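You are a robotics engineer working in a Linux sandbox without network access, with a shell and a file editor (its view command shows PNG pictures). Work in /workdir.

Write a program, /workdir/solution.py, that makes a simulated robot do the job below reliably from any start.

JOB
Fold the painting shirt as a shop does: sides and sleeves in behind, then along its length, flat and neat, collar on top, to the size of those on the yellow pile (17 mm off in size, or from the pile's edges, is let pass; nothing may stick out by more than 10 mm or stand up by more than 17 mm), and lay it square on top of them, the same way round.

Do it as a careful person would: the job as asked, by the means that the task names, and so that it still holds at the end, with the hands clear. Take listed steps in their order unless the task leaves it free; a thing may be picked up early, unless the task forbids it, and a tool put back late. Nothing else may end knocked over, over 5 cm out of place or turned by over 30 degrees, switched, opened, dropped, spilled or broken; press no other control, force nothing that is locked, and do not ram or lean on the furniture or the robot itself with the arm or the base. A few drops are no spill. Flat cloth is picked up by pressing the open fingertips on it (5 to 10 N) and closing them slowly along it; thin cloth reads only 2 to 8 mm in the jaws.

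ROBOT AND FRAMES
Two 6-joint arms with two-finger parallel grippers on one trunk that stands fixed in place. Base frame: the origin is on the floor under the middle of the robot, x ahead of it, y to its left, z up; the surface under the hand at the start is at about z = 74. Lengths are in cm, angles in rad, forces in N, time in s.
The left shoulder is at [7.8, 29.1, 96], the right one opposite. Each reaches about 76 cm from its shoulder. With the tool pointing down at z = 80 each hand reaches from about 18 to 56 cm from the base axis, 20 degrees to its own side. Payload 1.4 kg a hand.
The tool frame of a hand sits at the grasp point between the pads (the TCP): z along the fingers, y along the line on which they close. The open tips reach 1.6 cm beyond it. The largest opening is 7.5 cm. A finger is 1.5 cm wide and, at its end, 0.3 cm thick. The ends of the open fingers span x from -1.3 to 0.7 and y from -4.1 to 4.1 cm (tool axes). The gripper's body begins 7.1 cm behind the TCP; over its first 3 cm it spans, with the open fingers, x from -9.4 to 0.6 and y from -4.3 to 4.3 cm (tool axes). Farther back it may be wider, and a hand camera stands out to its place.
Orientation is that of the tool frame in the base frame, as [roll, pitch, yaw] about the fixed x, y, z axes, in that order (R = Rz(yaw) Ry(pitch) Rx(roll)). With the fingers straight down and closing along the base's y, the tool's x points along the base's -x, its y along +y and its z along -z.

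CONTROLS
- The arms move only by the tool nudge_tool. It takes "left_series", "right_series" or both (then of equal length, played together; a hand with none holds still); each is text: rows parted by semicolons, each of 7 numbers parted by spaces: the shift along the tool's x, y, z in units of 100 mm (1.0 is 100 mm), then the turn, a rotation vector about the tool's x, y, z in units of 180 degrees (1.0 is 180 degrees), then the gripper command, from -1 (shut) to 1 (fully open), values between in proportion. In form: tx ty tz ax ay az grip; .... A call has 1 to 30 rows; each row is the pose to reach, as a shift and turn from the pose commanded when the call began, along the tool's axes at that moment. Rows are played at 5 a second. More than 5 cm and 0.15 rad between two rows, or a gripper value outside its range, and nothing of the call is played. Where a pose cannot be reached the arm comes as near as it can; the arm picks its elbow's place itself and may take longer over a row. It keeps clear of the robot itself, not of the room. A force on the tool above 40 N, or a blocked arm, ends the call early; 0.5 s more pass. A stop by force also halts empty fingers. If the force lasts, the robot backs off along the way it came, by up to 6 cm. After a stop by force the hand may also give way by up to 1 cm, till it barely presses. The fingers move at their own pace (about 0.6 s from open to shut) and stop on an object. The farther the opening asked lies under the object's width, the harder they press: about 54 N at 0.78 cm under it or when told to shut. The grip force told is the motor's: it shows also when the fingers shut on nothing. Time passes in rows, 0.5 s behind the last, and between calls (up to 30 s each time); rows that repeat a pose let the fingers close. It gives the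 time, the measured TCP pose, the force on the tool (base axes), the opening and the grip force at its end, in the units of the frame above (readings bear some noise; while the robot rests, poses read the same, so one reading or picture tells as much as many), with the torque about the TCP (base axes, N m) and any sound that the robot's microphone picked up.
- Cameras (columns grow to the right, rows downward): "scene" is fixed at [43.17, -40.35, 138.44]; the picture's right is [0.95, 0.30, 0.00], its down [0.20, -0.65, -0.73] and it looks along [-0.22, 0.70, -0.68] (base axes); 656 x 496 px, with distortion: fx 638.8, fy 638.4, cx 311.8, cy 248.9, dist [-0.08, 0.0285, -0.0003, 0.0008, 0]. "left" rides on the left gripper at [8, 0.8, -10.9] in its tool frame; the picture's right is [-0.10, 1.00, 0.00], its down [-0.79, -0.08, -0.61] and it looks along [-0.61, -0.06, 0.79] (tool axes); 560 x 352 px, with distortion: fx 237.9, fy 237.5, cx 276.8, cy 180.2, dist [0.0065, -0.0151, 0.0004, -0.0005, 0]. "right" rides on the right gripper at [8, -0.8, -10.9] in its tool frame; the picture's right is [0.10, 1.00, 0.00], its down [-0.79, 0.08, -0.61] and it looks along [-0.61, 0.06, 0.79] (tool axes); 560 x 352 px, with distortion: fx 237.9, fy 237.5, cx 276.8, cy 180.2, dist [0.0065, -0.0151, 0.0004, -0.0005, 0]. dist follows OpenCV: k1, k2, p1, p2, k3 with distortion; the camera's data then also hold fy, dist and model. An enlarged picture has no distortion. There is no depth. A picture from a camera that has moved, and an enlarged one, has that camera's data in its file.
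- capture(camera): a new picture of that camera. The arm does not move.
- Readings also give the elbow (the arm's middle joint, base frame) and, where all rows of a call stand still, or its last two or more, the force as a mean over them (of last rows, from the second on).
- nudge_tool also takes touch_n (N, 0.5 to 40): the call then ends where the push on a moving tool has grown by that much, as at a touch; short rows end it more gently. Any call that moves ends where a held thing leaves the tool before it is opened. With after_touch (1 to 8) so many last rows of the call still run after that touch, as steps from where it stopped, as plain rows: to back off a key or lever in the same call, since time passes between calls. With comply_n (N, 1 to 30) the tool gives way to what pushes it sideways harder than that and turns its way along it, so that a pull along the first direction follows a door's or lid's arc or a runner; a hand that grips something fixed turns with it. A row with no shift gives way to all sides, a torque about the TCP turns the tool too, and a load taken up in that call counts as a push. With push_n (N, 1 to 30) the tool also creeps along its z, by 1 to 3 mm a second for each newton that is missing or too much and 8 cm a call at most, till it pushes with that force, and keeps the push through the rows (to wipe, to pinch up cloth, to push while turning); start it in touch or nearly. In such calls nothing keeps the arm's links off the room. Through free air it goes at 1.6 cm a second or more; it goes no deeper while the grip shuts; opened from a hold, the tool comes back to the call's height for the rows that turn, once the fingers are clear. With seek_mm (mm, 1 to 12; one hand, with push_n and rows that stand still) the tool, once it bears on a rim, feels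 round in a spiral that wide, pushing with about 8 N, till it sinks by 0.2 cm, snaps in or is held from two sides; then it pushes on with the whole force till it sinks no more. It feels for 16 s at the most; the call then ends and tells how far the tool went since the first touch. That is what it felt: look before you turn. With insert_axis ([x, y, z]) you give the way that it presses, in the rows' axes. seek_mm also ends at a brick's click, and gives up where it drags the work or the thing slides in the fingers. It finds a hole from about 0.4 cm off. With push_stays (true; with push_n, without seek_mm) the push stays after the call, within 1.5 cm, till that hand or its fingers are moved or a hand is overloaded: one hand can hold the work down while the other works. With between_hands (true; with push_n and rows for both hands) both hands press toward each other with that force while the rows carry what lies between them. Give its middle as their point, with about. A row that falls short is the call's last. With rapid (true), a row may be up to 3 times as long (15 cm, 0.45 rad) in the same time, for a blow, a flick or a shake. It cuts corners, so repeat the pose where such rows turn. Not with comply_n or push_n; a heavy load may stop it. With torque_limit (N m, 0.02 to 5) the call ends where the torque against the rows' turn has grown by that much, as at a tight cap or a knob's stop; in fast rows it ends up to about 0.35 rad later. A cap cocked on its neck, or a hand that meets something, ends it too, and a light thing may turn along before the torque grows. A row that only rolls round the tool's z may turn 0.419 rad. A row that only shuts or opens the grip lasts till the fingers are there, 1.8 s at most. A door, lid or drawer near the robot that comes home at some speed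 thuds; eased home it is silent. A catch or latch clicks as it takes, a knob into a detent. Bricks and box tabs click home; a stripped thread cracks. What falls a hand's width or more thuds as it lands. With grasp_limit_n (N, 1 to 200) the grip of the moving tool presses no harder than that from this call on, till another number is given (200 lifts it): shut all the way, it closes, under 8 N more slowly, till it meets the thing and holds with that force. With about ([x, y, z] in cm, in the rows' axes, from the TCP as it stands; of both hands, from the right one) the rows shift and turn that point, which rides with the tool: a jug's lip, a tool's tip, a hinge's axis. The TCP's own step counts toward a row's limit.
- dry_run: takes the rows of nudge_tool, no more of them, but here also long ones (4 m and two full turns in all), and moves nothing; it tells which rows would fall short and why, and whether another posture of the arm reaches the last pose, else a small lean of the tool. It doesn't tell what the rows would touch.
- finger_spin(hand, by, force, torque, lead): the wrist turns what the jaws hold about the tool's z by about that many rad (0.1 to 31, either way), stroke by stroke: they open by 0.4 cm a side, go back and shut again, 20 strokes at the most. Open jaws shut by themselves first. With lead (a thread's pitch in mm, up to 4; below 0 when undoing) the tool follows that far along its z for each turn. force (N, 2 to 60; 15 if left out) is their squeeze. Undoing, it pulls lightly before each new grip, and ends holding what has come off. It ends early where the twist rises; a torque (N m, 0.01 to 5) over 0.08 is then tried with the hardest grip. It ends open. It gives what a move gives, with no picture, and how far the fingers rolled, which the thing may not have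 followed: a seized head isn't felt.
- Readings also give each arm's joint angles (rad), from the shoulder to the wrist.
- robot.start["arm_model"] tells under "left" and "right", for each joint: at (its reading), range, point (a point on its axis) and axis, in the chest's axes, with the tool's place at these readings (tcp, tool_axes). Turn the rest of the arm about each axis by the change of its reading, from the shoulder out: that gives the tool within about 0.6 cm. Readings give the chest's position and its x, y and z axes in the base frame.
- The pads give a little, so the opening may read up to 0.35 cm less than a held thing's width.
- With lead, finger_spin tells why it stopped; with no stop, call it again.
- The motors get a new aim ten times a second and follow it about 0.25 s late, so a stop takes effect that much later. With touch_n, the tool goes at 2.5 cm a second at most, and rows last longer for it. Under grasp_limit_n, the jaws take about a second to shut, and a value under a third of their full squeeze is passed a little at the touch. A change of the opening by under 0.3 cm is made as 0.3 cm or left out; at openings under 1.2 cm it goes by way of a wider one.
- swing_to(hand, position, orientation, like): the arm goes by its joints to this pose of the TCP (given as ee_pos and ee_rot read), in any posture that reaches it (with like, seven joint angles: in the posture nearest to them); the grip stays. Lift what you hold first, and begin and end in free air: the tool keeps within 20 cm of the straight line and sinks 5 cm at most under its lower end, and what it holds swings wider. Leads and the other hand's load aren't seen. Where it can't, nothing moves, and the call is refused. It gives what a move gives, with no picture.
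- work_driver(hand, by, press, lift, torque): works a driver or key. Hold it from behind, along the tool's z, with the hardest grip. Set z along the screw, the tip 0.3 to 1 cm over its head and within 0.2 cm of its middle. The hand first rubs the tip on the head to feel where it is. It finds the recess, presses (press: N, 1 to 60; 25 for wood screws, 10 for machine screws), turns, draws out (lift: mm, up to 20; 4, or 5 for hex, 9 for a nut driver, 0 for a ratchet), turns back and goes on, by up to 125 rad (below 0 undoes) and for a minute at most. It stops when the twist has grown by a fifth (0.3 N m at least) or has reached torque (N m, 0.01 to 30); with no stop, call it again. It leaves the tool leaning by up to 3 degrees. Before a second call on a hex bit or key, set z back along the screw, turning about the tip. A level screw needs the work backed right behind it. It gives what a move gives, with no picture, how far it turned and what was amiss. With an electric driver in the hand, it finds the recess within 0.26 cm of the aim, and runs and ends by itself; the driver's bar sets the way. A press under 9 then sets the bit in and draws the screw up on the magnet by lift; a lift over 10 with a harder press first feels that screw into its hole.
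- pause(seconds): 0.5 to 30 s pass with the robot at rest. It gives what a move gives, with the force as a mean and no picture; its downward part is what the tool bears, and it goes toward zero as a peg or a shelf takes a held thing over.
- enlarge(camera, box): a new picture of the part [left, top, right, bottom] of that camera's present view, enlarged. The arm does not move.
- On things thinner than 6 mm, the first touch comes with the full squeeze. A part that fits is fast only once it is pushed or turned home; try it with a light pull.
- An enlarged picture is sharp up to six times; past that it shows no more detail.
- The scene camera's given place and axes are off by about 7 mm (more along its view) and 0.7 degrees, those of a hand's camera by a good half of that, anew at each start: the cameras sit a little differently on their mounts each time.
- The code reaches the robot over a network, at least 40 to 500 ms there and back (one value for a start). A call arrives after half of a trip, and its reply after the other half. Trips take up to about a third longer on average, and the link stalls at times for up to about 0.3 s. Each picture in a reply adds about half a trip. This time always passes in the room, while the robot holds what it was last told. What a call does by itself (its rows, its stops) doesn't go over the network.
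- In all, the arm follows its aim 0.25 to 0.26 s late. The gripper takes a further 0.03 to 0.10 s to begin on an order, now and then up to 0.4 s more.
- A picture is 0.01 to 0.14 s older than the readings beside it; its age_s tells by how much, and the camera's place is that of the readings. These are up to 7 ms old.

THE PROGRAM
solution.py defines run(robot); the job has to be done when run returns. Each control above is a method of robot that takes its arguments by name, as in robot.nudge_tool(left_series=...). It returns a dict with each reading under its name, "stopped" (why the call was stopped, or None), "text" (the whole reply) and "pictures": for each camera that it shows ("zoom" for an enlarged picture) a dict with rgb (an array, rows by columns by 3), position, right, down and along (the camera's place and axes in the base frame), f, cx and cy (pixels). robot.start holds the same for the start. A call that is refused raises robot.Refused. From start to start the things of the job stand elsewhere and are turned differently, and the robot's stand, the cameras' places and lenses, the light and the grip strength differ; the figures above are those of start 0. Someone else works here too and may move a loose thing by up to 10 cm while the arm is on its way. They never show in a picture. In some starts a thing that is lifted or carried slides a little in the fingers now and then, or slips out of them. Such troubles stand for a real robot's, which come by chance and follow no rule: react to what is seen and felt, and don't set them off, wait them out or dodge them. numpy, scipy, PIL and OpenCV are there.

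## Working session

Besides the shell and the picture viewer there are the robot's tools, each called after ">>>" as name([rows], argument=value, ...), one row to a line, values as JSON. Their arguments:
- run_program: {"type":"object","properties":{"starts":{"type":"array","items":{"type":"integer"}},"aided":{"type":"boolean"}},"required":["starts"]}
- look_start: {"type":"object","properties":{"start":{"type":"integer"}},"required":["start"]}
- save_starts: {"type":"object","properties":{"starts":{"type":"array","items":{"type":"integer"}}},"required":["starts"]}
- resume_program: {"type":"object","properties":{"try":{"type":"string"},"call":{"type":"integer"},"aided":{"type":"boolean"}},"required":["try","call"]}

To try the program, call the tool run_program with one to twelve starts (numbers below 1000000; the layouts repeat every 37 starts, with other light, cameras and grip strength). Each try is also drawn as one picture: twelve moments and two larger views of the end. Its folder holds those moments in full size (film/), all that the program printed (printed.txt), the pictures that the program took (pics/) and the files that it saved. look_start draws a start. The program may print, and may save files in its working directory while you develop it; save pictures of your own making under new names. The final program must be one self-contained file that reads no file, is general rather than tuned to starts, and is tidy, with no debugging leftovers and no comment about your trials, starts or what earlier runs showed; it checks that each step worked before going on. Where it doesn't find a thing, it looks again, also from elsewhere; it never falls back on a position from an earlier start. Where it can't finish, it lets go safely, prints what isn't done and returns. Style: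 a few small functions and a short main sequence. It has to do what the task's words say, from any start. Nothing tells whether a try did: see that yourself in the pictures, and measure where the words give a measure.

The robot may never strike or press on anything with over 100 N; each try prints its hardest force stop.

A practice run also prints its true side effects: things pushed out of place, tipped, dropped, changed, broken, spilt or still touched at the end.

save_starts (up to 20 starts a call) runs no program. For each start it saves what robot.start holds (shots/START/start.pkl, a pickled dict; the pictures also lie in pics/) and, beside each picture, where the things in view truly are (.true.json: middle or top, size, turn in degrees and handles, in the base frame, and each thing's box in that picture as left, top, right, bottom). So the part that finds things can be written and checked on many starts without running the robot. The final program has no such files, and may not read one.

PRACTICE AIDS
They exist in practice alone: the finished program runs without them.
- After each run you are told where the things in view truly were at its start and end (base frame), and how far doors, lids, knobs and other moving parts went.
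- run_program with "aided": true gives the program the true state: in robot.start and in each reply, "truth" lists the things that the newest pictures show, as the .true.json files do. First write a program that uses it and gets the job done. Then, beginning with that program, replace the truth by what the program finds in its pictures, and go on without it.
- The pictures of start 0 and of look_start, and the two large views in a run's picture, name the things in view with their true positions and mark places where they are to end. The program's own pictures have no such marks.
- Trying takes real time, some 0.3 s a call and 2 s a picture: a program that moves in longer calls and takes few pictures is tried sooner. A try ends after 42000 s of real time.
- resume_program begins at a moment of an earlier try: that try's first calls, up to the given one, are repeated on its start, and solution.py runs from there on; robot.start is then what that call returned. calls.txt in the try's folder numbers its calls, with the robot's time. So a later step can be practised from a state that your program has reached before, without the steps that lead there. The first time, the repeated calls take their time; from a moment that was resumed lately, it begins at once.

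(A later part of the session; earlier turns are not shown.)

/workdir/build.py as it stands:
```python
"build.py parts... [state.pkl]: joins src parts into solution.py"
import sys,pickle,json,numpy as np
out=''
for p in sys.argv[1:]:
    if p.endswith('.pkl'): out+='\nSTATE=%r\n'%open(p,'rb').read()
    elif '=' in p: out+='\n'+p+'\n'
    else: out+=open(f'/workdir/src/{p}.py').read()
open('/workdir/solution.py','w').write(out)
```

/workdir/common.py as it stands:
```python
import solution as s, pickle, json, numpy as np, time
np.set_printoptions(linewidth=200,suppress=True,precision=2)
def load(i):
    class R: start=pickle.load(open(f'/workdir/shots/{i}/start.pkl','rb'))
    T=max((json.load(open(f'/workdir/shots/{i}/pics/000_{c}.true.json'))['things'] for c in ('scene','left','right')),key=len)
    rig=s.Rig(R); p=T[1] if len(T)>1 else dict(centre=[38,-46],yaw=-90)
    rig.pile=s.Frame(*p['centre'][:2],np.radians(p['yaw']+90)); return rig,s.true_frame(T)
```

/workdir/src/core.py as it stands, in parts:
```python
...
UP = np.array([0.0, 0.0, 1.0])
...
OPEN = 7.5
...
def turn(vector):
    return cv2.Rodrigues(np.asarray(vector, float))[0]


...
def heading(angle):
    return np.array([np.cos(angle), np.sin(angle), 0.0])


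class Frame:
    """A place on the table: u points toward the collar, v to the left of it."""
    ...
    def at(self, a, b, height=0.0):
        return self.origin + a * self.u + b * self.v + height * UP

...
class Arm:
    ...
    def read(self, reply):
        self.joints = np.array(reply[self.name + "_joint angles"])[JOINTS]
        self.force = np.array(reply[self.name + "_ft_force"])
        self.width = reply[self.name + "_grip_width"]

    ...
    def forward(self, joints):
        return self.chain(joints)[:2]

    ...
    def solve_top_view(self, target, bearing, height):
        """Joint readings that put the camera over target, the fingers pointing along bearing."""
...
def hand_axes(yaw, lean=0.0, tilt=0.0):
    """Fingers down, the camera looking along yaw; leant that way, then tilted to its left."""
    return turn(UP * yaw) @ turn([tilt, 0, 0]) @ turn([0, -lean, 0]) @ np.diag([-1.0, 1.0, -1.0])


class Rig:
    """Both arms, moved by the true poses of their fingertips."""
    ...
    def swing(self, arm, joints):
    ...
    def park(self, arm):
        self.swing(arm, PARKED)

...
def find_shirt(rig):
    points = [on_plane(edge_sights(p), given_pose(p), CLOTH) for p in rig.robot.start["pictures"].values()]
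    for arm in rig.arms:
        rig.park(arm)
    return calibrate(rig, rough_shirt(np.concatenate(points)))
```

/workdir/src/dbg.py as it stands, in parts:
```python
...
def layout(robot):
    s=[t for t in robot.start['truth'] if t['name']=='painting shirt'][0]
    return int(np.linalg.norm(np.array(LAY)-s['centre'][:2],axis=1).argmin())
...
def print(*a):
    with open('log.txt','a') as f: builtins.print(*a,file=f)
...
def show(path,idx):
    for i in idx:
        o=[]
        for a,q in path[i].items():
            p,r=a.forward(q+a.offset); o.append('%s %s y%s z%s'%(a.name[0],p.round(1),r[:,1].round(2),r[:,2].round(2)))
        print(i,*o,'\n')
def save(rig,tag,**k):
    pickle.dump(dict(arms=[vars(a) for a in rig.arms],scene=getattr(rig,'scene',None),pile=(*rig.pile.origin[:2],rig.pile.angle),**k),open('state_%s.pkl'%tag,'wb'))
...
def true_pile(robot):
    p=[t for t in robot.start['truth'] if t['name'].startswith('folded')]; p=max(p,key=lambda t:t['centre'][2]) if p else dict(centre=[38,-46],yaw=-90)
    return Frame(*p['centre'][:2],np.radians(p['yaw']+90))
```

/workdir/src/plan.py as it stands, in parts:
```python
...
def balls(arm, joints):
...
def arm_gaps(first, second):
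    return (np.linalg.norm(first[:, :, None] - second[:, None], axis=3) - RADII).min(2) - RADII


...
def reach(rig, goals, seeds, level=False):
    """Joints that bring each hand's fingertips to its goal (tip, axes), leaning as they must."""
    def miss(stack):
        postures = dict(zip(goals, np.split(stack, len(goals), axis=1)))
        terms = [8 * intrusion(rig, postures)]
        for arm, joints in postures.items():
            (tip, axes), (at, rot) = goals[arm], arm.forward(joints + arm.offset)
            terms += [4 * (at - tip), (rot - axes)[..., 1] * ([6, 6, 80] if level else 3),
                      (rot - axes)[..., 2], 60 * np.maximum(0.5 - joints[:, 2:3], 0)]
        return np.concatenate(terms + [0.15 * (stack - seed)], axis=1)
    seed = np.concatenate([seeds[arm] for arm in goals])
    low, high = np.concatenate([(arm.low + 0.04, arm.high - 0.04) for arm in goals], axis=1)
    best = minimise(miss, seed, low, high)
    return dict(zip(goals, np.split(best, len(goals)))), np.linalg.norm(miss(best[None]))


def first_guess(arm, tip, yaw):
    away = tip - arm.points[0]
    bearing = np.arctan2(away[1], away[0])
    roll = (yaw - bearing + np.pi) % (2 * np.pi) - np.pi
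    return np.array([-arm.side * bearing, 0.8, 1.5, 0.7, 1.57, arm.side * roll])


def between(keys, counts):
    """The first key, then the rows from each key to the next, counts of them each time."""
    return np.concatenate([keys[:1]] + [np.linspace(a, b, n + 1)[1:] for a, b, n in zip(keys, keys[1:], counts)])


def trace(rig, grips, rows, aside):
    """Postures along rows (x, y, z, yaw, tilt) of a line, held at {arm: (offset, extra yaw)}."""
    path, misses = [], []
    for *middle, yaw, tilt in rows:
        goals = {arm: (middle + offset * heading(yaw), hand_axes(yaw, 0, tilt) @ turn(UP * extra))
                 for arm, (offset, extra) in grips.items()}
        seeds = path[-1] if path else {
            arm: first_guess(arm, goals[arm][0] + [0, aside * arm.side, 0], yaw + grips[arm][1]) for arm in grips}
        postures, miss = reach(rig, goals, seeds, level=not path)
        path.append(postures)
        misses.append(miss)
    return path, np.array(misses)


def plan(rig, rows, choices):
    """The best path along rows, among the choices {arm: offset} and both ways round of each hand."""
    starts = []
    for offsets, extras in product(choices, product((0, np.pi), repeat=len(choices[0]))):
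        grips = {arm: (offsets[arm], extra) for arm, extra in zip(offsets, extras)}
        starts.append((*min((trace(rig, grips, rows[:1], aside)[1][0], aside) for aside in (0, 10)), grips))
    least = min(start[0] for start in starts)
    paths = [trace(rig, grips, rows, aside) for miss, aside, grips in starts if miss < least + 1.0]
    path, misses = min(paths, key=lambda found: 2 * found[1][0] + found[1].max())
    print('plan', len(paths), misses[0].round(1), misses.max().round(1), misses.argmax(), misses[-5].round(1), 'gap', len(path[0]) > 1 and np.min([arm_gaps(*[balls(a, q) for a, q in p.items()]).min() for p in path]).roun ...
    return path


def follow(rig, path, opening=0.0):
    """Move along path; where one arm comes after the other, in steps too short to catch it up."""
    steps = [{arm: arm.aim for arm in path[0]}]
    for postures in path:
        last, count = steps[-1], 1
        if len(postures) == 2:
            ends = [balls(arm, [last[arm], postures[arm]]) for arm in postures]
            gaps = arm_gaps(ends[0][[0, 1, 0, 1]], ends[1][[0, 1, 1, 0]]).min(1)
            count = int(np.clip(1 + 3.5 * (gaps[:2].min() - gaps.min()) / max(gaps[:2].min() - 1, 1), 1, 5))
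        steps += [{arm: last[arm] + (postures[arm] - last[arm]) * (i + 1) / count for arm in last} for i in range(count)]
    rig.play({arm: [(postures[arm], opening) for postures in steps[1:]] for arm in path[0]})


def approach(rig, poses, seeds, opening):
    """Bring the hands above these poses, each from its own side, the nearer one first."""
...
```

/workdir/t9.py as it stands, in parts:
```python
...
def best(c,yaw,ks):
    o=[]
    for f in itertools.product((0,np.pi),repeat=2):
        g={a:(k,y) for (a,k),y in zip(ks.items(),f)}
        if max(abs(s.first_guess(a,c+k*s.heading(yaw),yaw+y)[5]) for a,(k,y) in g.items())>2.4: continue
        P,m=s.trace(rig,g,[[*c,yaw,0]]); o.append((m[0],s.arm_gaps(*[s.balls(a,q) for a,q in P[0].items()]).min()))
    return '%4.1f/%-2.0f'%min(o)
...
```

View /workdir/pics/m.png

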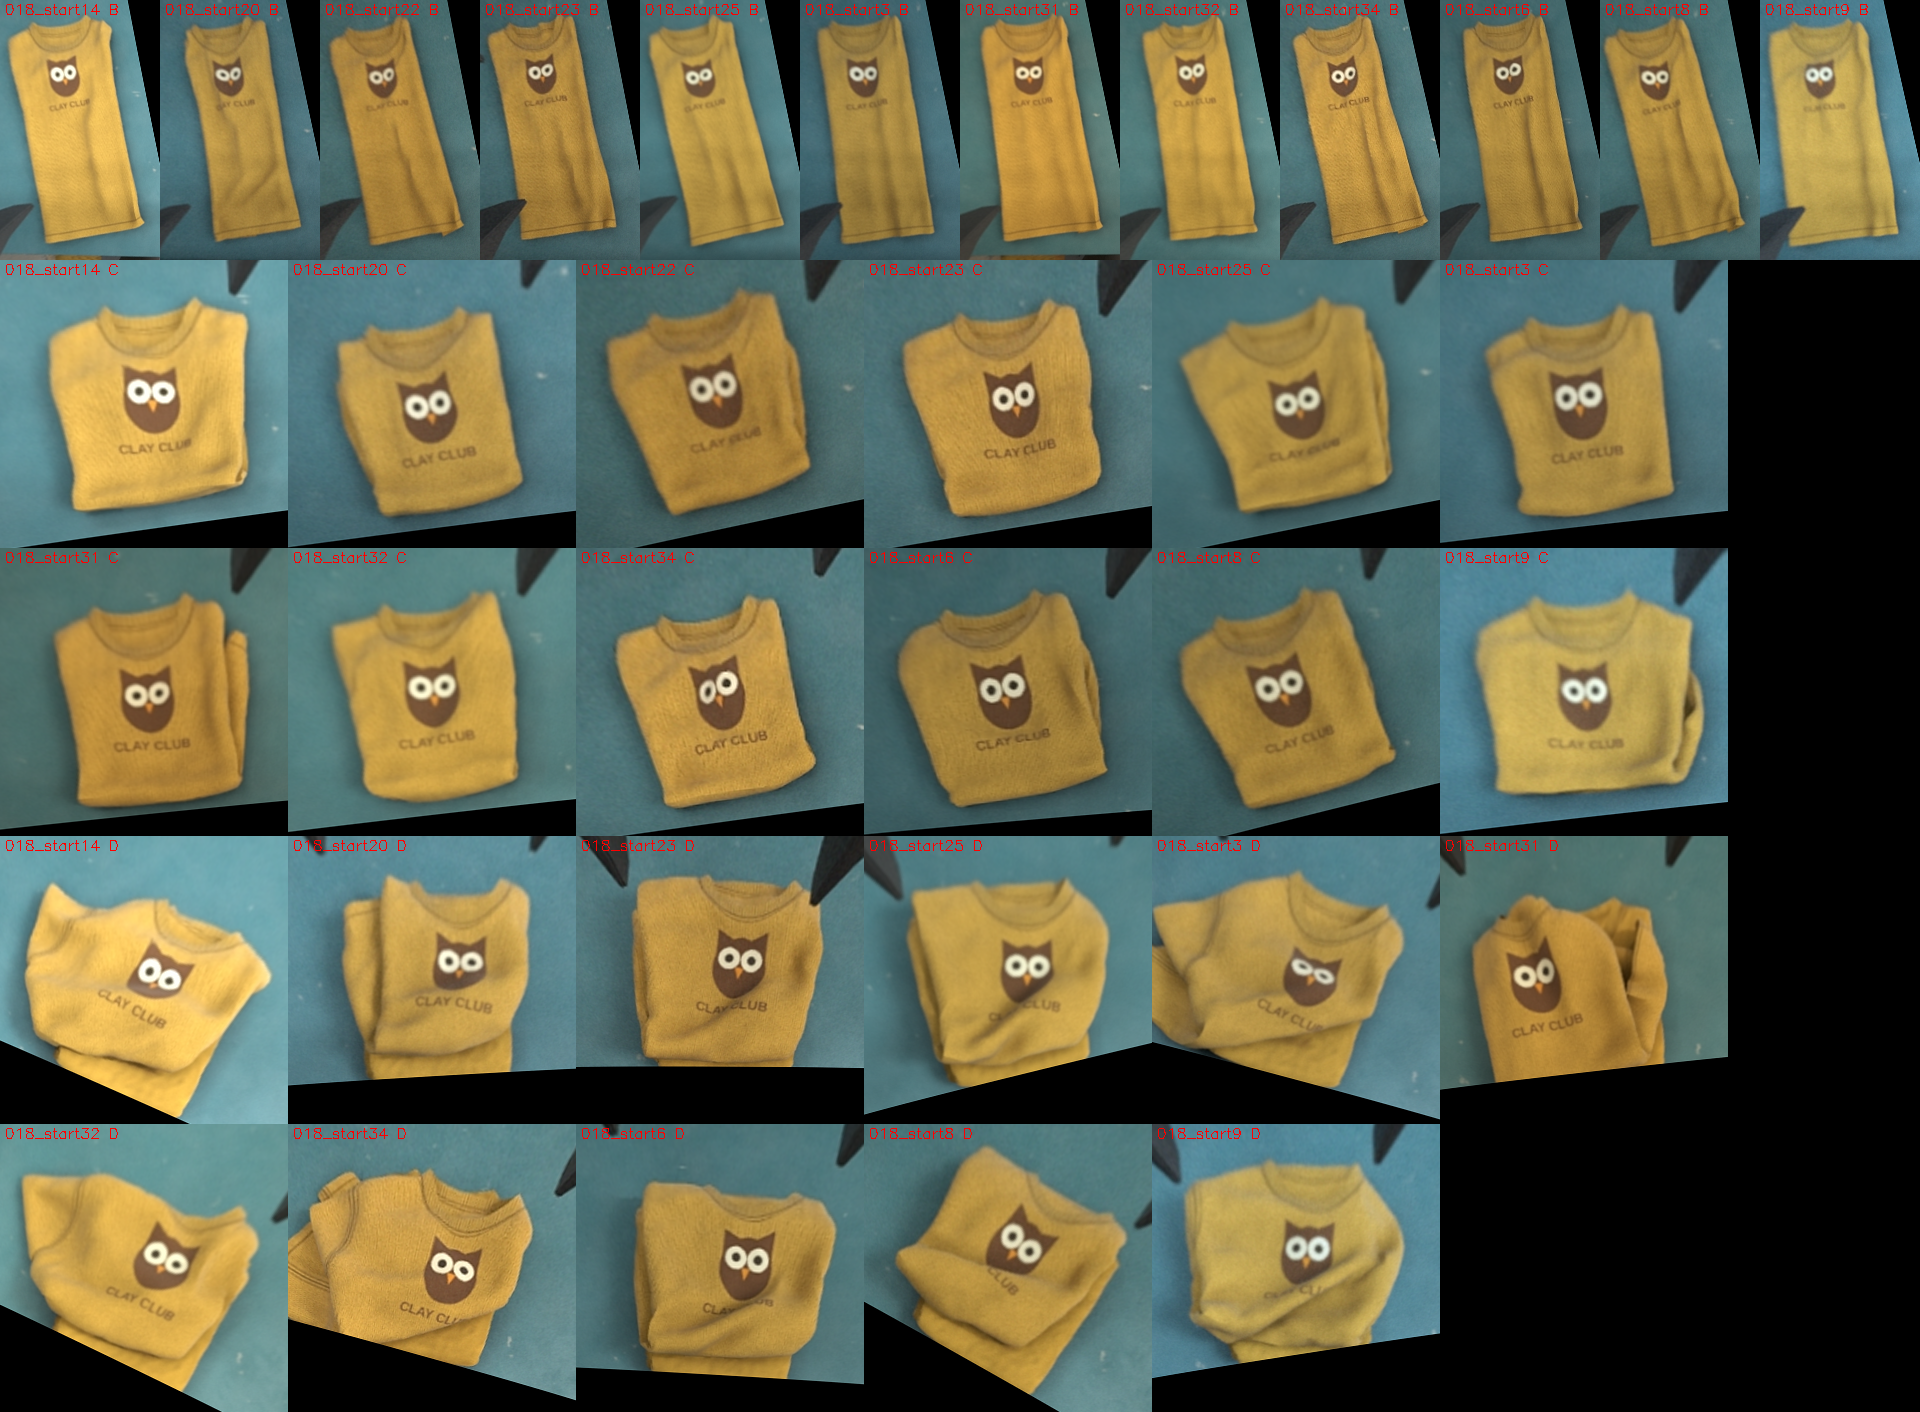

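```bash
cd /workdir && export OMP_NUM_THREADS=1 && cat > t3.py <<'E'
from common import *
import cv2,glob
ims=[]
for i in (0,23,34,7,31,32,22,9,6,3,8,35):
    rig,S=load(i); P=rig.pile; k=10
    (eye,view),p=pickle.load(open(f'runs/016_start{i}/views_P.pkl','rb'))[-1]
    a,b=np.meshgrid(-np.arange(-16,16,1/k),-np.arange(-14,14,1/k),indexing='ij')
    Y=(P.origin+a[...,None]*P.u+b[...,None]*P.v+3.5*s.UP-eye)@view; n=Y[...,:2]/Y[...,2:]; r=(n*n).sum(-1); d=p['dist']; n=n*(1+d[0]*r+d[1]*r*r)[...,None]
    im=cv2.remap(p['rgb'][...,::-1].copy(),np.float32(n[...,0]*p['f']+p['cx']),np.float32(n[...,1]*p['fy']+p['cy']),cv2.INTER_CUBIC)
    cv2.rectangle(im,(int(k*(14-9.45)),int(k*(16-11.45))),(int(k*(14+9.45)),int(k*(16+11.45))),(0,0,255),1); ims.append(im)
cv2.imwrite('pics/m.png',np.vstack([np.hstack(ims[:6]),np.hstack(ims[6:])]))
E
python t3.py; python -c "
import json; print(json.load(open('/workdir/shots/23/pics/000_scene.true.json')))"
```

```text
{'time_s': 0.0, 'things': [{'name': 'painting shirt', 'centre': [43.9, 2.6, 74.2], 'corners': [[18.6, 15.8, 74.2], [23.3, -17.1, 74.2], [58.8, -20.8, 74.3], [51.7, 29.2, 74.3]], 'top_z': 74.8, 'own_corners': [[18.6, 15.8, 74.2], [23.3, -17.1, 74.2], [58.8, -20.8, 74.3], [51.7, 29.2, 74.3]], 'lies_open': 1.0, 'neck': [64.0, 5.5, 74.2], 'box': [45, 257, 512, 515]}, {'name': 'folded painting shirt', 'centre': [31.0, -32.4, 77.1], 'size': [18.9, 22.9, 2.1], 'yaw': -90.0, 'tilt': 0, 'foot_top_z': [76.1, 78.2], 'box': [-15, 195, 167, 341]}, {'name': 'folded painting shirt', 'centre': [32.0, -32.1, 75.0], 'size': [18.9, 22.9, 2.1], 'yaw': -92.0, 'tilt': 0, 'foot_top_z': [73.8, 76.2], 'box': [-8, 229, 174, 355]}]}
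```

View /workdir/pics/m.png

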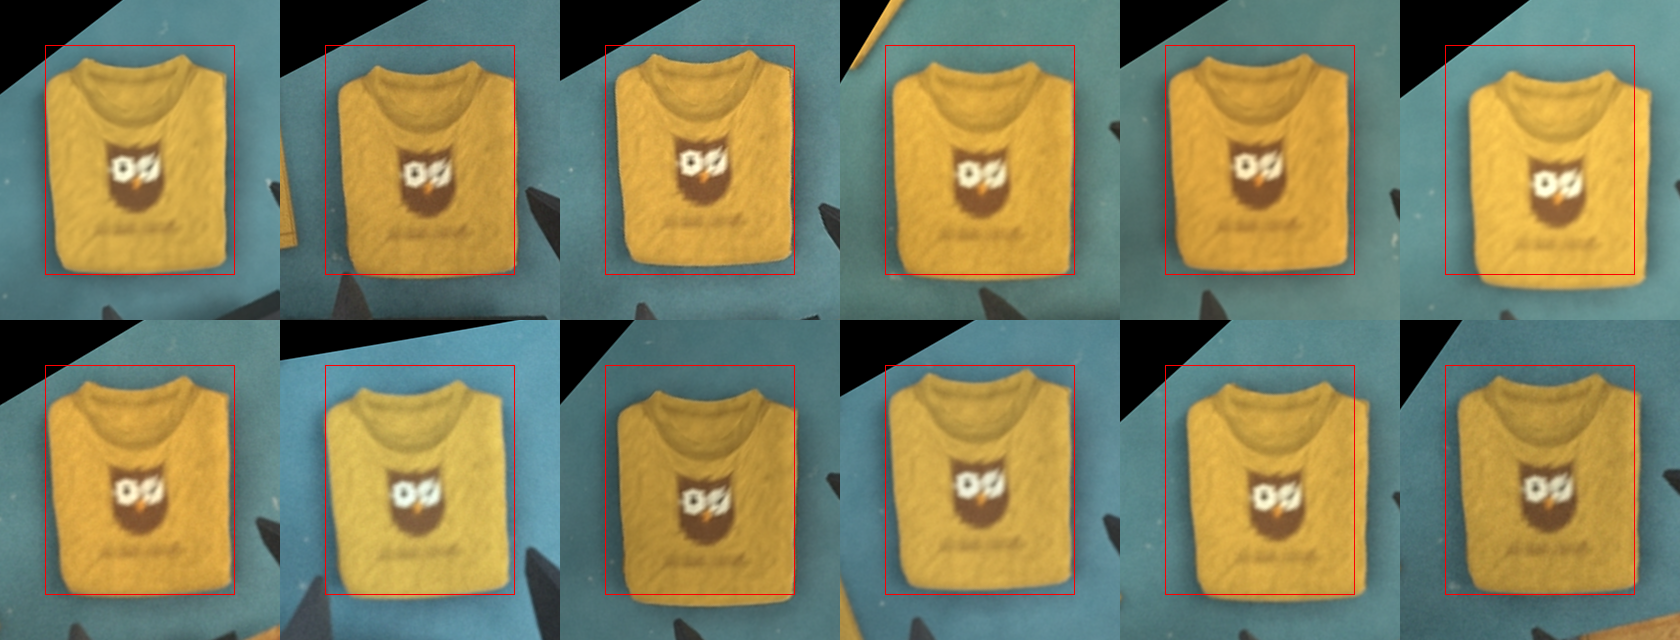

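```bash
cd /workdir && export OMP_NUM_THREADS=1 && cat > t4.py <<'E'
from common import *
import sys
s.print=lambda *a:None
rig,S=load(23)
F=s.Frame(43,7,.17)
for x,y,ang in eval(sys.argv[1]):
    E=rig.pile=s.Frame(x,y,np.radians(ang))
    def k(G,d,h,t=0): return [*G.at(d,0,h),G.angle-np.pi/2,t]
    keys=np.array([k(F,0,0),k(F,2,27),k(E,10,27),k(E,8,22),k(E,-5,9.7,.2),k(E,-9,6.2,.4),k(E,-11,9,.4)])
    rows=s.between(keys,[3,5,1,3,1,1]); P=s.plan(rig,rows,[{rig.left:-5.3,rig.right:5.3}]); o=[]
    for i in (0,3,8,12,13):
        for a,q in P[i].items():
            p,r=a.forward(q); h=s.heading(rows[i,3]); o.append('%3.0f/%3.0f/%.1f'%(np.degrees(np.arcsin(r[:,2]@h)),np.degrees(np.arcsin(r[:,1]@h)),np.linalg.norm(p-rows[i,:3]+a.side*5.3*h)))
        o.append('|')
    print(x,y,'%3d'%ang,*o)
E
(python t4.py "[(x,y,a) for x in (30,36) for y in (-20,-26,-32) for a in (-10,5,20)]" > m1.txt &  python t4.py "[(x,y,a) for x in (42,47) for y in (-20,-26,-32) for a in (-10,5,20)]" > m2.txt; wait); cat m1.txt m2.txt
```

```text
30 -20 -10  29/ -3/0.0 -21/  0/0.0 |  32/ -0/0.0 -42/ -3/0.0 |  48/ -9/0.0 -10/  1/0.0 |  35/-18/0.0 -12/  3/0.0 |  49/-16/0.0 -11/  1/0.0 |
30 -20   5  29/ -3/0.0 -21/  0/0.0 |  32/ -0/0.0 -42/ -3/0.0 |  42/-22/0.0 -12/ -1/0.0 |  39/-33/0.0 -16/  0/0.0 |  54/-29/0.0 -14/ -0/0.0 |
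30 -20  20  23/  1/0.0 -29/ -2/0.0 |  31/ -1/0.0 -38/  1/0.0 |  38/  2/0.0 -32/  7/0.0 |  31/ -0/0.0 -38/ -0/0.0 |  28/ 11/0.0 -41/ -6/0.0 |
30 -26 -10  29/ -3/0.0 -21/  0/0.0 |  32/ -0/0.0 -42/ -3/0.0 |  52/-13/0.0 -10/  1/0.0 |  38/-22/0.0 -14/  0/0.0 |  49/-19/0.0 -10/  0/0.0 |
30 -26   5  23/  1/0.0 -29/ -2/0.0 |  31/ -1/0.0 -38/  1/0.0 |  48/  1/0.0 -26/  4/0.0 |  29/  0/0.0 -40/ -0/0.0 |  27/ -1/0.0 -38/-17/0.0 |
30 -26  20  23/  1/0.0 -29/ -2/0.0 |  31/ -1/0.0 -38/  1/0.0 |  52/  2/0.0 -22/  6/0.0 |  31/  1/0.0 -34/  1/0.0 |  28/ 12/0.0 -36/ -3/0.0 |
30 -32 -10  29/ -3/0.0 -21/  0/0.0 |  32/ -0/0.0 -42/ -3/0.0 |  54/-11/0.0  -6/ -0/0.0 |  33/-26/0.0 -11/ -0/0.0 |  48/-22/0.0 -12/  1/0.0 |
30 -32   5  23/  1/0.0 -29/ -2/0.0 |  31/ -1/0.0 -38/  1/0.0 |  58/  1/0.0 -19/  5/0.0 |  29/  1/0.0 -38/  0/0.0 |  28/  2/0.0 -36/-18/0.0 |
30 -32  20  23/  1/0.0 -29/ -2/0.0 |  31/ -1/0.0 -38/  1/0.0 |  64/  2/0.0 -12/  5/0.0 |  41/  4/0.0 -27/  1/0.0 |  35/ 14/0.1 -30/ -0/0.0 |
36 -20 -10  29/ -3/0.0 -21/  0/0.0 |  32/ -0/0.0 -42/ -3/0.0 |  52/ -6/0.0 -14/  0/0.0 |  38/-16/0.0 -11/ -0/0.0 |  38/-16/0.0  -6/ -0/0.0 |
36 -20   5  29/ -3/0.0 -21/  0/0.0 |  32/ -0/0.0 -42/ -3/0.0 |  44/-18/0.0 -13/ -2/0.0 |  39/-28/0.0 -21/  1/0.0 |  46/-26/0.0 -14/  1/0.0 |
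36 -20  20  29/ -3/0.0 -21/  0/0.0 |  32/ -0/0.0 -42/ -3/0.0 |  37/-32/0.0 -10/ -4/0.0 |  39/-42/0.0 -21/ -0/0.0 |  59/-27/0.0 -11/ -0/0.0 |
36 -26 -10  23/  1/0.0 -29/ -2/0.0 |  31/ -1/0.0 -38/  1/0.0 |  70/ -4/0.0 -14/  1/0.0 |  20/  1/0.0 -44/ -1/0.0 |  11/ -0/0.0 -51/ -1/0.0 |
36 -26   5  23/  1/0.0 -29/ -2/0.0 |  31/ -1/0.0 -38/  1/0.0 |  57/ -0/0.0 -22/  5/0.0 |  27/  0/0.0 -41/ -0/0.0 |  28/  0/0.0 -41/ -0/0.0 |
36 -26  20  29/ -3/0.0 -21/  0/0.0 |  32/ -0/0.0 -42/ -3/0.0 |  39/-36/0.0 -11/ -1/0.0 |  44/-41/0.0 -14/ -5/0.0 |  64/-23/0.0  -4/ -4/0.0 |
36 -32 -10  23/  1/0.0 -29/ -2/0.0 |  31/ -1/0.0 -38/  1/0.0 |  80/ -6/0.0  -6/  1/0.0 |  31/ -0/0.0 -37/  0/0.0 |  20/  0/0.0 -45/ -0/0.0 |
36 -32   5  23/  1/0.0 -29/ -2/0.0 |  31/ -1/0.0 -38/  1/0.0 |  67/ -0/0.0 -14/  5/0.0 |  32/ -1/0.0 -39/ -1/0.0 |  27/  2/0.0 -39/  0/0.0 |
36 -32  20  23/  1/0.0 -29/ -2/0.0 |  31/ -1/0.0 -38/  1/0.0 |  58/  5/0.0 -14/  6/0.0 |  40/  0/0.0 -32/  0/0.0 |  41/  4/0.0 -27/  1/0.0 |
42 -20 -10  29/ -3/0.0 -21/  0/0.0 |  32/ -0/0.0 -42/ -3/0.0 |  51/ -0/0.0 -21/ -2/0.0 |  42/-13/0.0  -7/ -0/0.0 |  45/-14/0.0  -7/ -1/0.0 |
42 -20   5  29/ -3/0.0 -21/  0/0.0 |  32/ -0/0.0 -42/ -3/0.0 |  50/-14/0.0 -10/ -1/0.0 |  29/-29/0.0 -14/ -3/0.0 |  46/-22/0.0 -12/  1/0.0 |
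42 -20  20  29/ -3/0.0 -21/  0/0.0 |  32/ -0/0.0 -42/ -3/0.0 |  41/-28/0.0  -4/ -2/0.0 |  37/-38/0.0 -22/ -0/0.0 |  54/-29/0.0 -14/ -0/0.0 |
42 -26 -10  23/  1/0.0 -29/ -2/0.0 |  31/ -1/0.0 -38/  1/0.0 |  79/ -8/0.0  -9/  2/0.0 |  25/ -0/0.0 -40/ -1/0.0 |  16/  0/0.0 -49/ -0/0.0 |
42 -26   5  23/  1/0.0 -29/ -2/0.0 |  31/ -1/0.0 -38/  1/0.0 |  66/ -3/0.0 -16/  6/0.0 |  26/  0/0.0 -42/ -1/0.0 |  26/  0/0.0 -42/ -0/0.0 |
42 -26  20  23/  1/0.0 -29/ -2/0.0 |  31/ -1/0.0 -38/  1/0.0 |  56/  2/0.0 -19/ 11/0.0 |  31/ -0/0.0 -38/ -0/0.0 |  29/  1/0.0 -40/ -0/0.0 |
42 -32 -10  23/  1/0.0 -29/ -2/0.0 |  31/ -1/0.0 -38/  1/0.0 |  74/-16/0.0  -1/  2/0.0 |  38/ -1/0.0 -34/ -1/0.0 |  23/  1/0.0 -42/ -1/0.0 |
42 -32   5  23/  1/0.0 -29/ -2/0.0 |  31/ -1/0.0 -38/  1/0.0 |  74/ -6/0.0  -9/  6/0.0 |  37/ -1/0.0 -35/ -1/0.0 |  29/ -0/0.0 -40/ -0/0.0 |
42 -32  20  23/  1/0.0 -29/ -2/0.0 |  31/ -1/0.0 -38/  1/0.0 |  67/  3/0.0  -9/  7/0.0 |  43/ -0/0.0 -31/ -0/0.0 |  41/  2/0.0 -30/  0/0.0 |
47 -20 -10  29/ -3/0.0 -21/  0/0.0 |  32/ -0/0.0 -42/ -3/0.0 |  43/  5/0.1 -26/ -4/0.0 |  42/-11/0.0  -9/ -0/0.0 |  46/-12/0.0 -10/ -0/0.0 |
47 -20   5  29/ -3/0.0 -21/  0/0.0 |  32/ -0/0.0 -42/ -3/0.0 |  53/ -9/0.0 -11/ -0/0.0 |  32/-24/0.0 -12/ -2/0.0 |  45/-20/0.0 -11/  1/0.0 |
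47 -20  20  29/ -3/0.0 -21/  0/0.0 |  32/ -0/0.0 -42/ -3/0.0 |  49/-25/0.0  -1/  3/0.0 |  37/-36/0.0 -19/  0/0.0 |  50/-28/0.0 -15/ -0/0.0 |
47 -26 -10  23/  1/0.0 -29/ -2/0.0 |  31/ -1/0.0 -38/  1/0.0 |  73/-17/0.0 -15/  5/0.0 |  33/ -1/0.0 -37/ -0/0.0 |  17/  1/0.0 -46/ -2/0.0 |
47 -26   5  23/  1/0.0 -29/ -2/0.0 |  31/ -1/0.0 -38/  1/0.0 |  78/ -3/0.0  -9/  7/0.0 |  31/ -1/0.0 -39/ -1/0.0 |  23/  0/0.0 -43/  0/0.0 |
47 -26  20  23/  1/0.0 -29/ -2/0.0 |  31/ -1/0.0 -38/  1/0.0 |  65/  2/0.0 -13/ 12/0.0 |  36/ -1/0.0 -37/ -1/0.0 |  31/ -0/0.0 -39/ -1/0.0 |
47 -32 -10  23/  1/0.0 -29/ -2/0.0 |  31/ -1/0.0 -38/  1/0.0 |  54/-35/0.0  -3/  3/0.0 |  46/ -2/0.0 -29/ -0/0.0 |  28/  0/0.0 -39/ -1/0.0 |
47 -32   5  23/  1/0.0 -29/ -2/0.0 |  31/ -1/0.0 -38/  1/0.0 |  82/ -7/0.0   2/  5/0.0 |  43/ -1/0.0 -31/ -1/0.0 |  33/ -1/0.0 -38/ -1/0.0 |
47 -32  20  23/  1/0.0 -29/ -2/0.0 |  31/ -1/0.0 -38/  1/0.0 |  77/  4/0.0  -1/  7/0.0 |  47/ -0/0.0 -29/ -0/0.0 |  43/ -0/0.0 -32/ -0/0.0 |
```

```bash
cd /workdir && export OMP_NUM_THREADS=1 && python - <<'E'
p='src/plan.py'; s=open(p).read()
a=s.index('def trace'); b=s.index("def follow")
s=s[:a]+'''def trace(rig, grips, rows, aside):
    """Postures along rows (x, y, z, yaw, tilt) of a line, held at {arm: (offset, lean, roll)}."""
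    path, misses = [], []
    for *middle, yaw, tilt in rows:
        goals = {arm: (middle + offset * heading(yaw), hand_axes(yaw, lean, tilt) @ turn(UP * roll))
                 for arm, (offset, lean, roll) in grips.items()}
        seeds = path[-1] if path else {
            arm: first_guess(arm, goals[arm][0] + [0, aside * arm.side, 0], yaw + grips[arm][2]) for arm in grips}
        postures, miss = reach(rig, goals, seeds, level=not path)
        path.append(postures)
        misses.append(miss)
    return path, np.array(misses)


def plan(rig, rows, choices):
    """The best path along rows, among the choices {arm: (offset, lean)} and both ways round of each hand."""
    starts = []
    for choice, rolls in product(choices, product((0, np.pi), repeat=len(choices[0]))):
        grips = {arm: (*choice[arm], roll) for arm, roll in zip(choice, rolls)}
        starts.append((*min((trace(rig, grips, rows[:1], aside)[1][0], aside) for aside in (0, 10)), grips))
    least = min(start[0] for start in starts)
    paths = [trace(rig, grips, rows, aside) for miss, aside, grips in starts if miss < least + 1.0]
    path, misses = min(paths, key=lambda found: found[1][0] + found[1].max() + found[1].mean())
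    print('plan', len(paths), misses[0].round(1), misses.max().round(1), misses.argmax(), misses[-5].round(1), 'gap', len(path[0]) > 1 and np.min([arm_gaps(*[balls(a, q) for a, q in p.items()]).min() for p in path]).round(1))  #DEBUG
    return path


'''+s[b:]
s=s.replace("np.linalg.norm(miss(best[None]))","np.linalg.norm(miss(best[None])[0, :-len(seed)])").replace("(rot - axes)[..., 2], 60","1.5 * (rot - axes)[..., 2], 60")
open(p,'w').write(s)
E
cat > src/e9.py <<'E'
def slide_pile(rig,goal,lean,h):
    now=rig.pile; R=rig.right; way=goal.origin-now.origin; side=-np.sign(way@now.v); dA=goal.angle-now.angle
    def row(s,out,h):
        F=Frame(*(now.origin+s*way+s*(1-s)*dA/2*np.cross(way,UP))[:2],now.angle+s*dA)
        return [*F.at(0,side*(10+out),h),F.angle+side*np.pi/2,0]
    rows=[row(0,3,6),row(0,3,h),row(0,1.5,h)]+[row(s,0,h) for s in np.linspace(0,1,2+int(np.linalg.norm(way)/1.2))]+[row(1,0,h),row(1,3,h),row(1,4,6),row(1,4,12)]
    rig.pile=Frame(99,99,0)
    P=plan(rig,np.array(rows),[{R:(0,-lean)}]); show(P,[1,-4])
    approach(rig,{R:R.forward(P[0][R]+R.offset)},P[0],OPEN); follow(rig,P,OPEN); rig.park(R)
DATA=[]
def views(rig,m,arms):
    for a in arms:
        for b,d in ((0,(0,0,0)),(1.57,(0,0,0)),(.8,(3,0,0)),(-.8,(-3,0,0))):
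            try: rig.swing(a,a.solve_top_view(m+d,b,50))
            except rig.robot.Refused: continue
            r=rig.robot.capture(camera=a.name); DATA.append((a.name,a.joints,r['pictures'][a.name],r['truth']))
        rig.park(a)
    p=sorted([t for t in r['truth'] if t['name'].startswith('folded')],key=lambda t:-t['centre'][2]); print([(t['centre'],t['yaw']+90) for t in p])
    pickle.dump((DATA,rig.cal[0] and [(a.name,q,s) for a,q,s in rig.cal[0]],rig.cal[1:3]),open('data.pkl','wb'))
    return Frame(*p[0]['centre'][:2],np.radians(p[0]['yaw']+90))
def run(robot):
    rig=Rig(robot); n=layout(robot); rig.pile=true_pile(robot); S=find_shirt(rig); save(rig,'P'); lean=(.1,.45)[n%2]; h=(.6,1)[n//2%2]
    try:
        home=rig.pile=views(rig,rig.pile.at(0,0,4),[rig.right])
        d=-.4 if home.angle>0 else .4; G=Frame(*(home.origin-11*heading(home.angle+d/2+np.pi/2))[:2],home.angle+d); print('goal',G.origin.round(1),np.degrees(G.angle).round())
        slide_pile(rig,G,lean,h); rig.pile=views(rig,G.at(0,0,4),[rig.right])
        slide_pile(rig,home,lean,h); rig.pile=views(rig,home.at(0,0,4),rig.arms)
    except (Failed,robot.Refused) as e: print('FAIL',e)
E
python build.py core plan see dbg e9; sed -i 's/{rig.left:-5.3,rig.right:5.3}/{rig.left:(-5.3,.9),rig.right:(5.3,-.4)}/' t4.py; python t4.py "[(30,-26,5),(36,-26,15),(42,-26,20),(47,-24,25)]"
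```

```text
30 -26   5  46/  0/0.0 -29/ -0/0.0 |  53/ -0/0.0 -27/  1/0.0 |  57/  0/0.0 -23/  3/0.0 |  53/  0/0.0 -26/ -0/0.0 |  48/ -1/0.0 -25/-12/0.0 |
36 -26  15  46/  1/0.0 -29/ -0/0.0 |  53/ -0/0.0 -27/  1/0.0 |  62/  1/0.0 -19/  6/0.0 |  53/  0/0.0 -26/ -0/0.0 |  56/  6/0.0 -24/ -0/0.0 |
42 -26  20  46/  0/0.0 -29/ -0/0.0 |  53/ -0/0.0 -27/  1/0.0 |  66/  1/0.0 -15/  9/0.0 |  53/  0/0.0 -26/  0/0.0 |  53/  0/0.0 -26/  0/0.0 |
47 -24  25  33/  1/0.0 -22/ -3/0.0 |  53/ -0/0.0 -27/  1/0.0 |  68/  1/0.0 -12/ 13/0.0 |  53/  0/0.0 -26/ -0/0.0 |  53/  0/0.0 -26/  0/0.0 |
```

>>> run_program(starts=[4,7,23,32,8,14,11,2], aided=true)

```text
start 4: the program ran to its end; ended at 75 s after 77 calls; force stops 0; side effects: none; picture: runs/019_start4/film.png
truly, at the start (base frame, cm): painting shirt middle [51.6, 15.1, 74.2], its own corners (two of the hem, then the upper outer ends) [[28.1, 31.3, 74.2], [28.8, -2.0, 74.2], [63.6, -9.9, 74.3], [62.6, 40.6, 74.3]], the middle of its top edge [71.9, 15.5, 74.2], 100% lying open; folded painting shirt middle [38.6, -28.6, 77.1], turned -60.0 degrees; folded painting shirt middle [39.1, -28.1, 75.0], turned -62.0 degrees
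truly, at the end (base frame, cm): painting shirt middle [51.6, 15.1, 74.2], its own corners (two of the hem, then the upper outer ends) [[28.1, 31.3, 74.2], [28.8, -2.0, 74.2], [63.6, -9.9, 74.3], [62.6, 40.6, 74.3]], the middle of its top edge [71.9, 15.5, 74.2], 100% lying open; folded painting shirt middle [39.8, -28.9, 77.1], turned -60.0 degrees; folded painting shirt middle [40.6, -28.9, 75.0], turned -61.0 degrees

start 7: the program ran to its end; ended at 69 s after 77 calls; force stops 0; side effects: none; picture: runs/019_start7/film.png
truly, at the start (base frame, cm): painting shirt middle [44.4, 13.0, 74.2], its own corners (two of the hem, then the upper outer ends) [[22.4, 31.1, 74.2], [20.2, -2.1, 74.2], [54.2, -13.0, 74.3], [57.5, 37.4, 74.3]], the middle of its top edge [64.6, 11.6, 74.2], 100% lying open; folded painting shirt middle [32.8, -21.8, 77.1], turned -91.0 degrees; folded painting shirt middle [33.8, -21.6, 75.0], turned -94.0 degrees
truly, at the end (base frame, cm): painting shirt middle [44.4, 13.0, 74.2], its own corners (two of the hem, then the upper outer ends) [[22.4, 31.1, 74.2], [20.2, -2.1, 74.2], [54.2, -13.0, 74.3], [57.5, 37.4, 74.3]], the middle of its top edge [64.6, 11.6, 74.2], 100% lying open; folded painting shirt middle [32.4, -23.0, 77.1], turned -86.0 degrees; folded painting shirt middle [33.6, -22.3, 75.0], turned -88.0 degrees

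start 23: the program ran to its end; ended at 93 s after 77 calls; force stops 0; side effects: none; picture: runs/019_start23/film.png
truly, at the start (base frame, cm): painting shirt middle [43.9, 2.6, 74.2], its own corners (two of the hem, then the upper outer ends) [[18.6, 15.8, 74.2], [23.3, -17.1, 74.2], [58.8, -20.8, 74.3], [51.7, 29.2, 74.3]], the middle of its top edge [64.0, 5.5, 74.2], 100% lying open; folded painting shirt middle [31.0, -32.4, 77.1], turned -90.0 degrees; folded painting shirt middle [32.0, -32.1, 75.0], turned -92.0 degrees
truly, at the end (base frame, cm): painting shirt middle [43.9, 2.6, 74.2], its own corners (two of the hem, then the upper outer ends) [[18.6, 15.8, 74.2], [23.3, -17.1, 74.2], [58.8, -20.8, 74.3], [51.7, 29.2, 74.3]], the middle of its top edge [64.0, 5.5, 74.2], 100% lying open; folded painting shirt middle [30.3, -32.7, 77.1], turned -86.0 degrees; folded painting shirt middle [31.5, -32.4, 75.0], turned -86.0 degrees

start 32: the program ran to its end; ended at 68 s after 77 calls; force stops 0; side effects: none; picture: runs/019_start32/film.png
truly, at the start (base frame, cm): painting shirt middle [45.7, 1.2, 74.2], its own corners (two of the hem, then the upper outer ends) [[19.7, 13.0, 74.2], [26.3, -19.7, 74.2], [61.9, -21.2, 74.3], [51.9, 28.2, 74.2]], the middle of its top edge [65.6, 5.2, 74.2], 100% lying open; folded painting shirt middle [33.0, -45.5, 77.1], turned -117.0 degrees; folded painting shirt middle [33.8, -45.1, 75.0], turned -119.0 degrees
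truly, at the end (base frame, cm): painting shirt middle [45.7, 1.2, 74.2], its own corners (two of the hem, then the upper outer ends) [[19.7, 13.0, 74.2], [26.3, -19.7, 74.2], [61.9, -21.2, 74.3], [51.9, 28.2, 74.2]], the middle of its top edge [65.6, 5.2, 74.2], 100% lying open; folded painting shirt middle [32.4, -43.7, 77.1], turned -113.0 degrees; folded painting shirt middle [33.6, -43.9, 75.0], turned -114.0 degrees

start 8: the program ran to its end; ended at 103 s after 77 calls; force stops 0; side effects: none; picture: runs/019_start8/film.png
truly, at the start (base frame, cm): painting shirt middle [47.2, 1.3, 74.2], its own corners (two of the hem, then the upper outer ends) [[19.1, 6.1, 74.2], [33.6, -23.8, 74.2], [68.5, -16.4, 74.3], [46.5, 29.0, 74.3]], the middle of its top edge [65.4, 10.1, 74.2], 100% lying open; folded painting shirt middle [34.0, -45.3, 77.1], turned -120.0 degrees; folded painting shirt middle [34.8, -45.0, 75.0], turned -123.0 degrees
truly, at the end (base frame, cm): painting shirt middle [47.2, 1.3, 74.2], its own corners (two of the hem, then the upper outer ends) [[19.1, 6.1, 74.2], [33.6, -23.8, 74.2], [68.5, -16.4, 74.3], [46.5, 29.0, 74.3]], the middle of its top edge [65.4, 10.1, 74.2], 100% lying open; folded painting shirt middle [33.1, -47.2, 77.1], turned -111.0 degrees; folded painting shirt middle [34.0, -47.8, 75.0], turned -111.0 degrees

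start 14: the program ran to its end; ended at 72 s after 77 calls; force stops 0; side effects: none; picture: runs/019_start14/film.png
truly, at the start (base frame, cm): painting shirt middle [47.1, 0.0, 74.2], its own corners (two of the hem, then the upper outer ends) [[21.2, 11.9, 74.2], [27.6, -20.8, 74.2], [63.2, -22.5, 74.3], [53.5, 27.0, 74.3]], the middle of its top edge [67.0, 3.9, 74.2], 100% lying open; folded painting shirt middle [45.3, -45.6, 77.1], turned -114.0 degrees; folded painting shirt middle [46.2, -45.2, 75.0], turned -117.0 degrees
truly, at the end (base frame, cm): painting shirt middle [47.1, 0.0, 74.2], its own corners (two of the hem, then the upper outer ends) [[21.2, 11.9, 74.2], [27.6, -20.8, 74.2], [63.2, -22.5, 74.3], [53.5, 27.0, 74.3]], the middle of its top edge [67.0, 3.9, 74.2], 100% lying open; folded painting shirt middle [44.9, -44.5, 77.1], turned -110.0 degrees; folded painting shirt middle [46.0, -44.9, 75.0], turned -111.0 degrees

start 11: the program ran to its end; ended at 76 s after 77 calls; force stops 0; side effects: none; picture: runs/019_start11/film.png
truly, at the start (base frame, cm): painting shirt middle [46.8, 12.1, 74.2], its own corners (two of the hem, then the upper outer ends) [[21.6, 25.5, 74.2], [26.1, -7.5, 74.2], [61.6, -11.4, 74.3], [54.8, 38.6, 74.3]], the middle of its top edge [66.9, 14.8, 74.2], 100% lying open; folded painting shirt middle [49.5, -32.7, 77.1], turned -78.0 degrees; folded painting shirt middle [50.6, -31.5, 75.0], turned -81.0 degrees
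truly, at the end (base frame, cm): painting shirt middle [46.8, 12.1, 74.2], its own corners (two of the hem, then the upper outer ends) [[21.6, 25.5, 74.2], [26.1, -7.5, 74.2], [61.6, -11.4, 74.3], [54.8, 38.6, 74.3]], the middle of its top edge [66.9, 14.8, 74.2], 100% lying open; folded painting shirt middle [50.7, -32.8, 77.1], turned -81.0 degrees; folded painting shirt middle [52.0, -33.9, 75.0], turned -87.0 degrees

start 2: the program ran to its end; ended at 82 s after 76 calls; force stops 0; side effects: none; picture: runs/019_start2/film.png
truly, at the start (base frame, cm): painting shirt middle [46.4, -3.0, 74.2], its own corners (two of the hem, then the upper outer ends) [[21.4, 10.7, 74.2], [25.5, -22.4, 74.2], [60.9, -26.7, 74.3], [54.7, 23.4, 74.3]], the middle of its top edge [66.5, -0.6, 74.2], 100% lying open; folded painting shirt middle [32.7, -49.2, 77.1], turned -85.0 degrees; folded painting shirt middle [33.9, -48.5, 75.0], turned -87.0 degrees
truly, at the end (base frame, cm): painting shirt middle [46.4, -3.0, 74.2], its own corners (two of the hem, then the upper outer ends) [[21.4, 10.7, 74.2], [25.5, -22.4, 74.2], [60.9, -26.7, 74.3], [54.7, 23.4, 74.3]], the middle of its top edge [66.5, -0.6, 74.2], 100% lying open; folded painting shirt middle [32.8, -49.3, 77.1], turned -82.0 degrees; folded painting shirt middle [33.9, -48.8, 75.0], turned -84.0 degrees
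```

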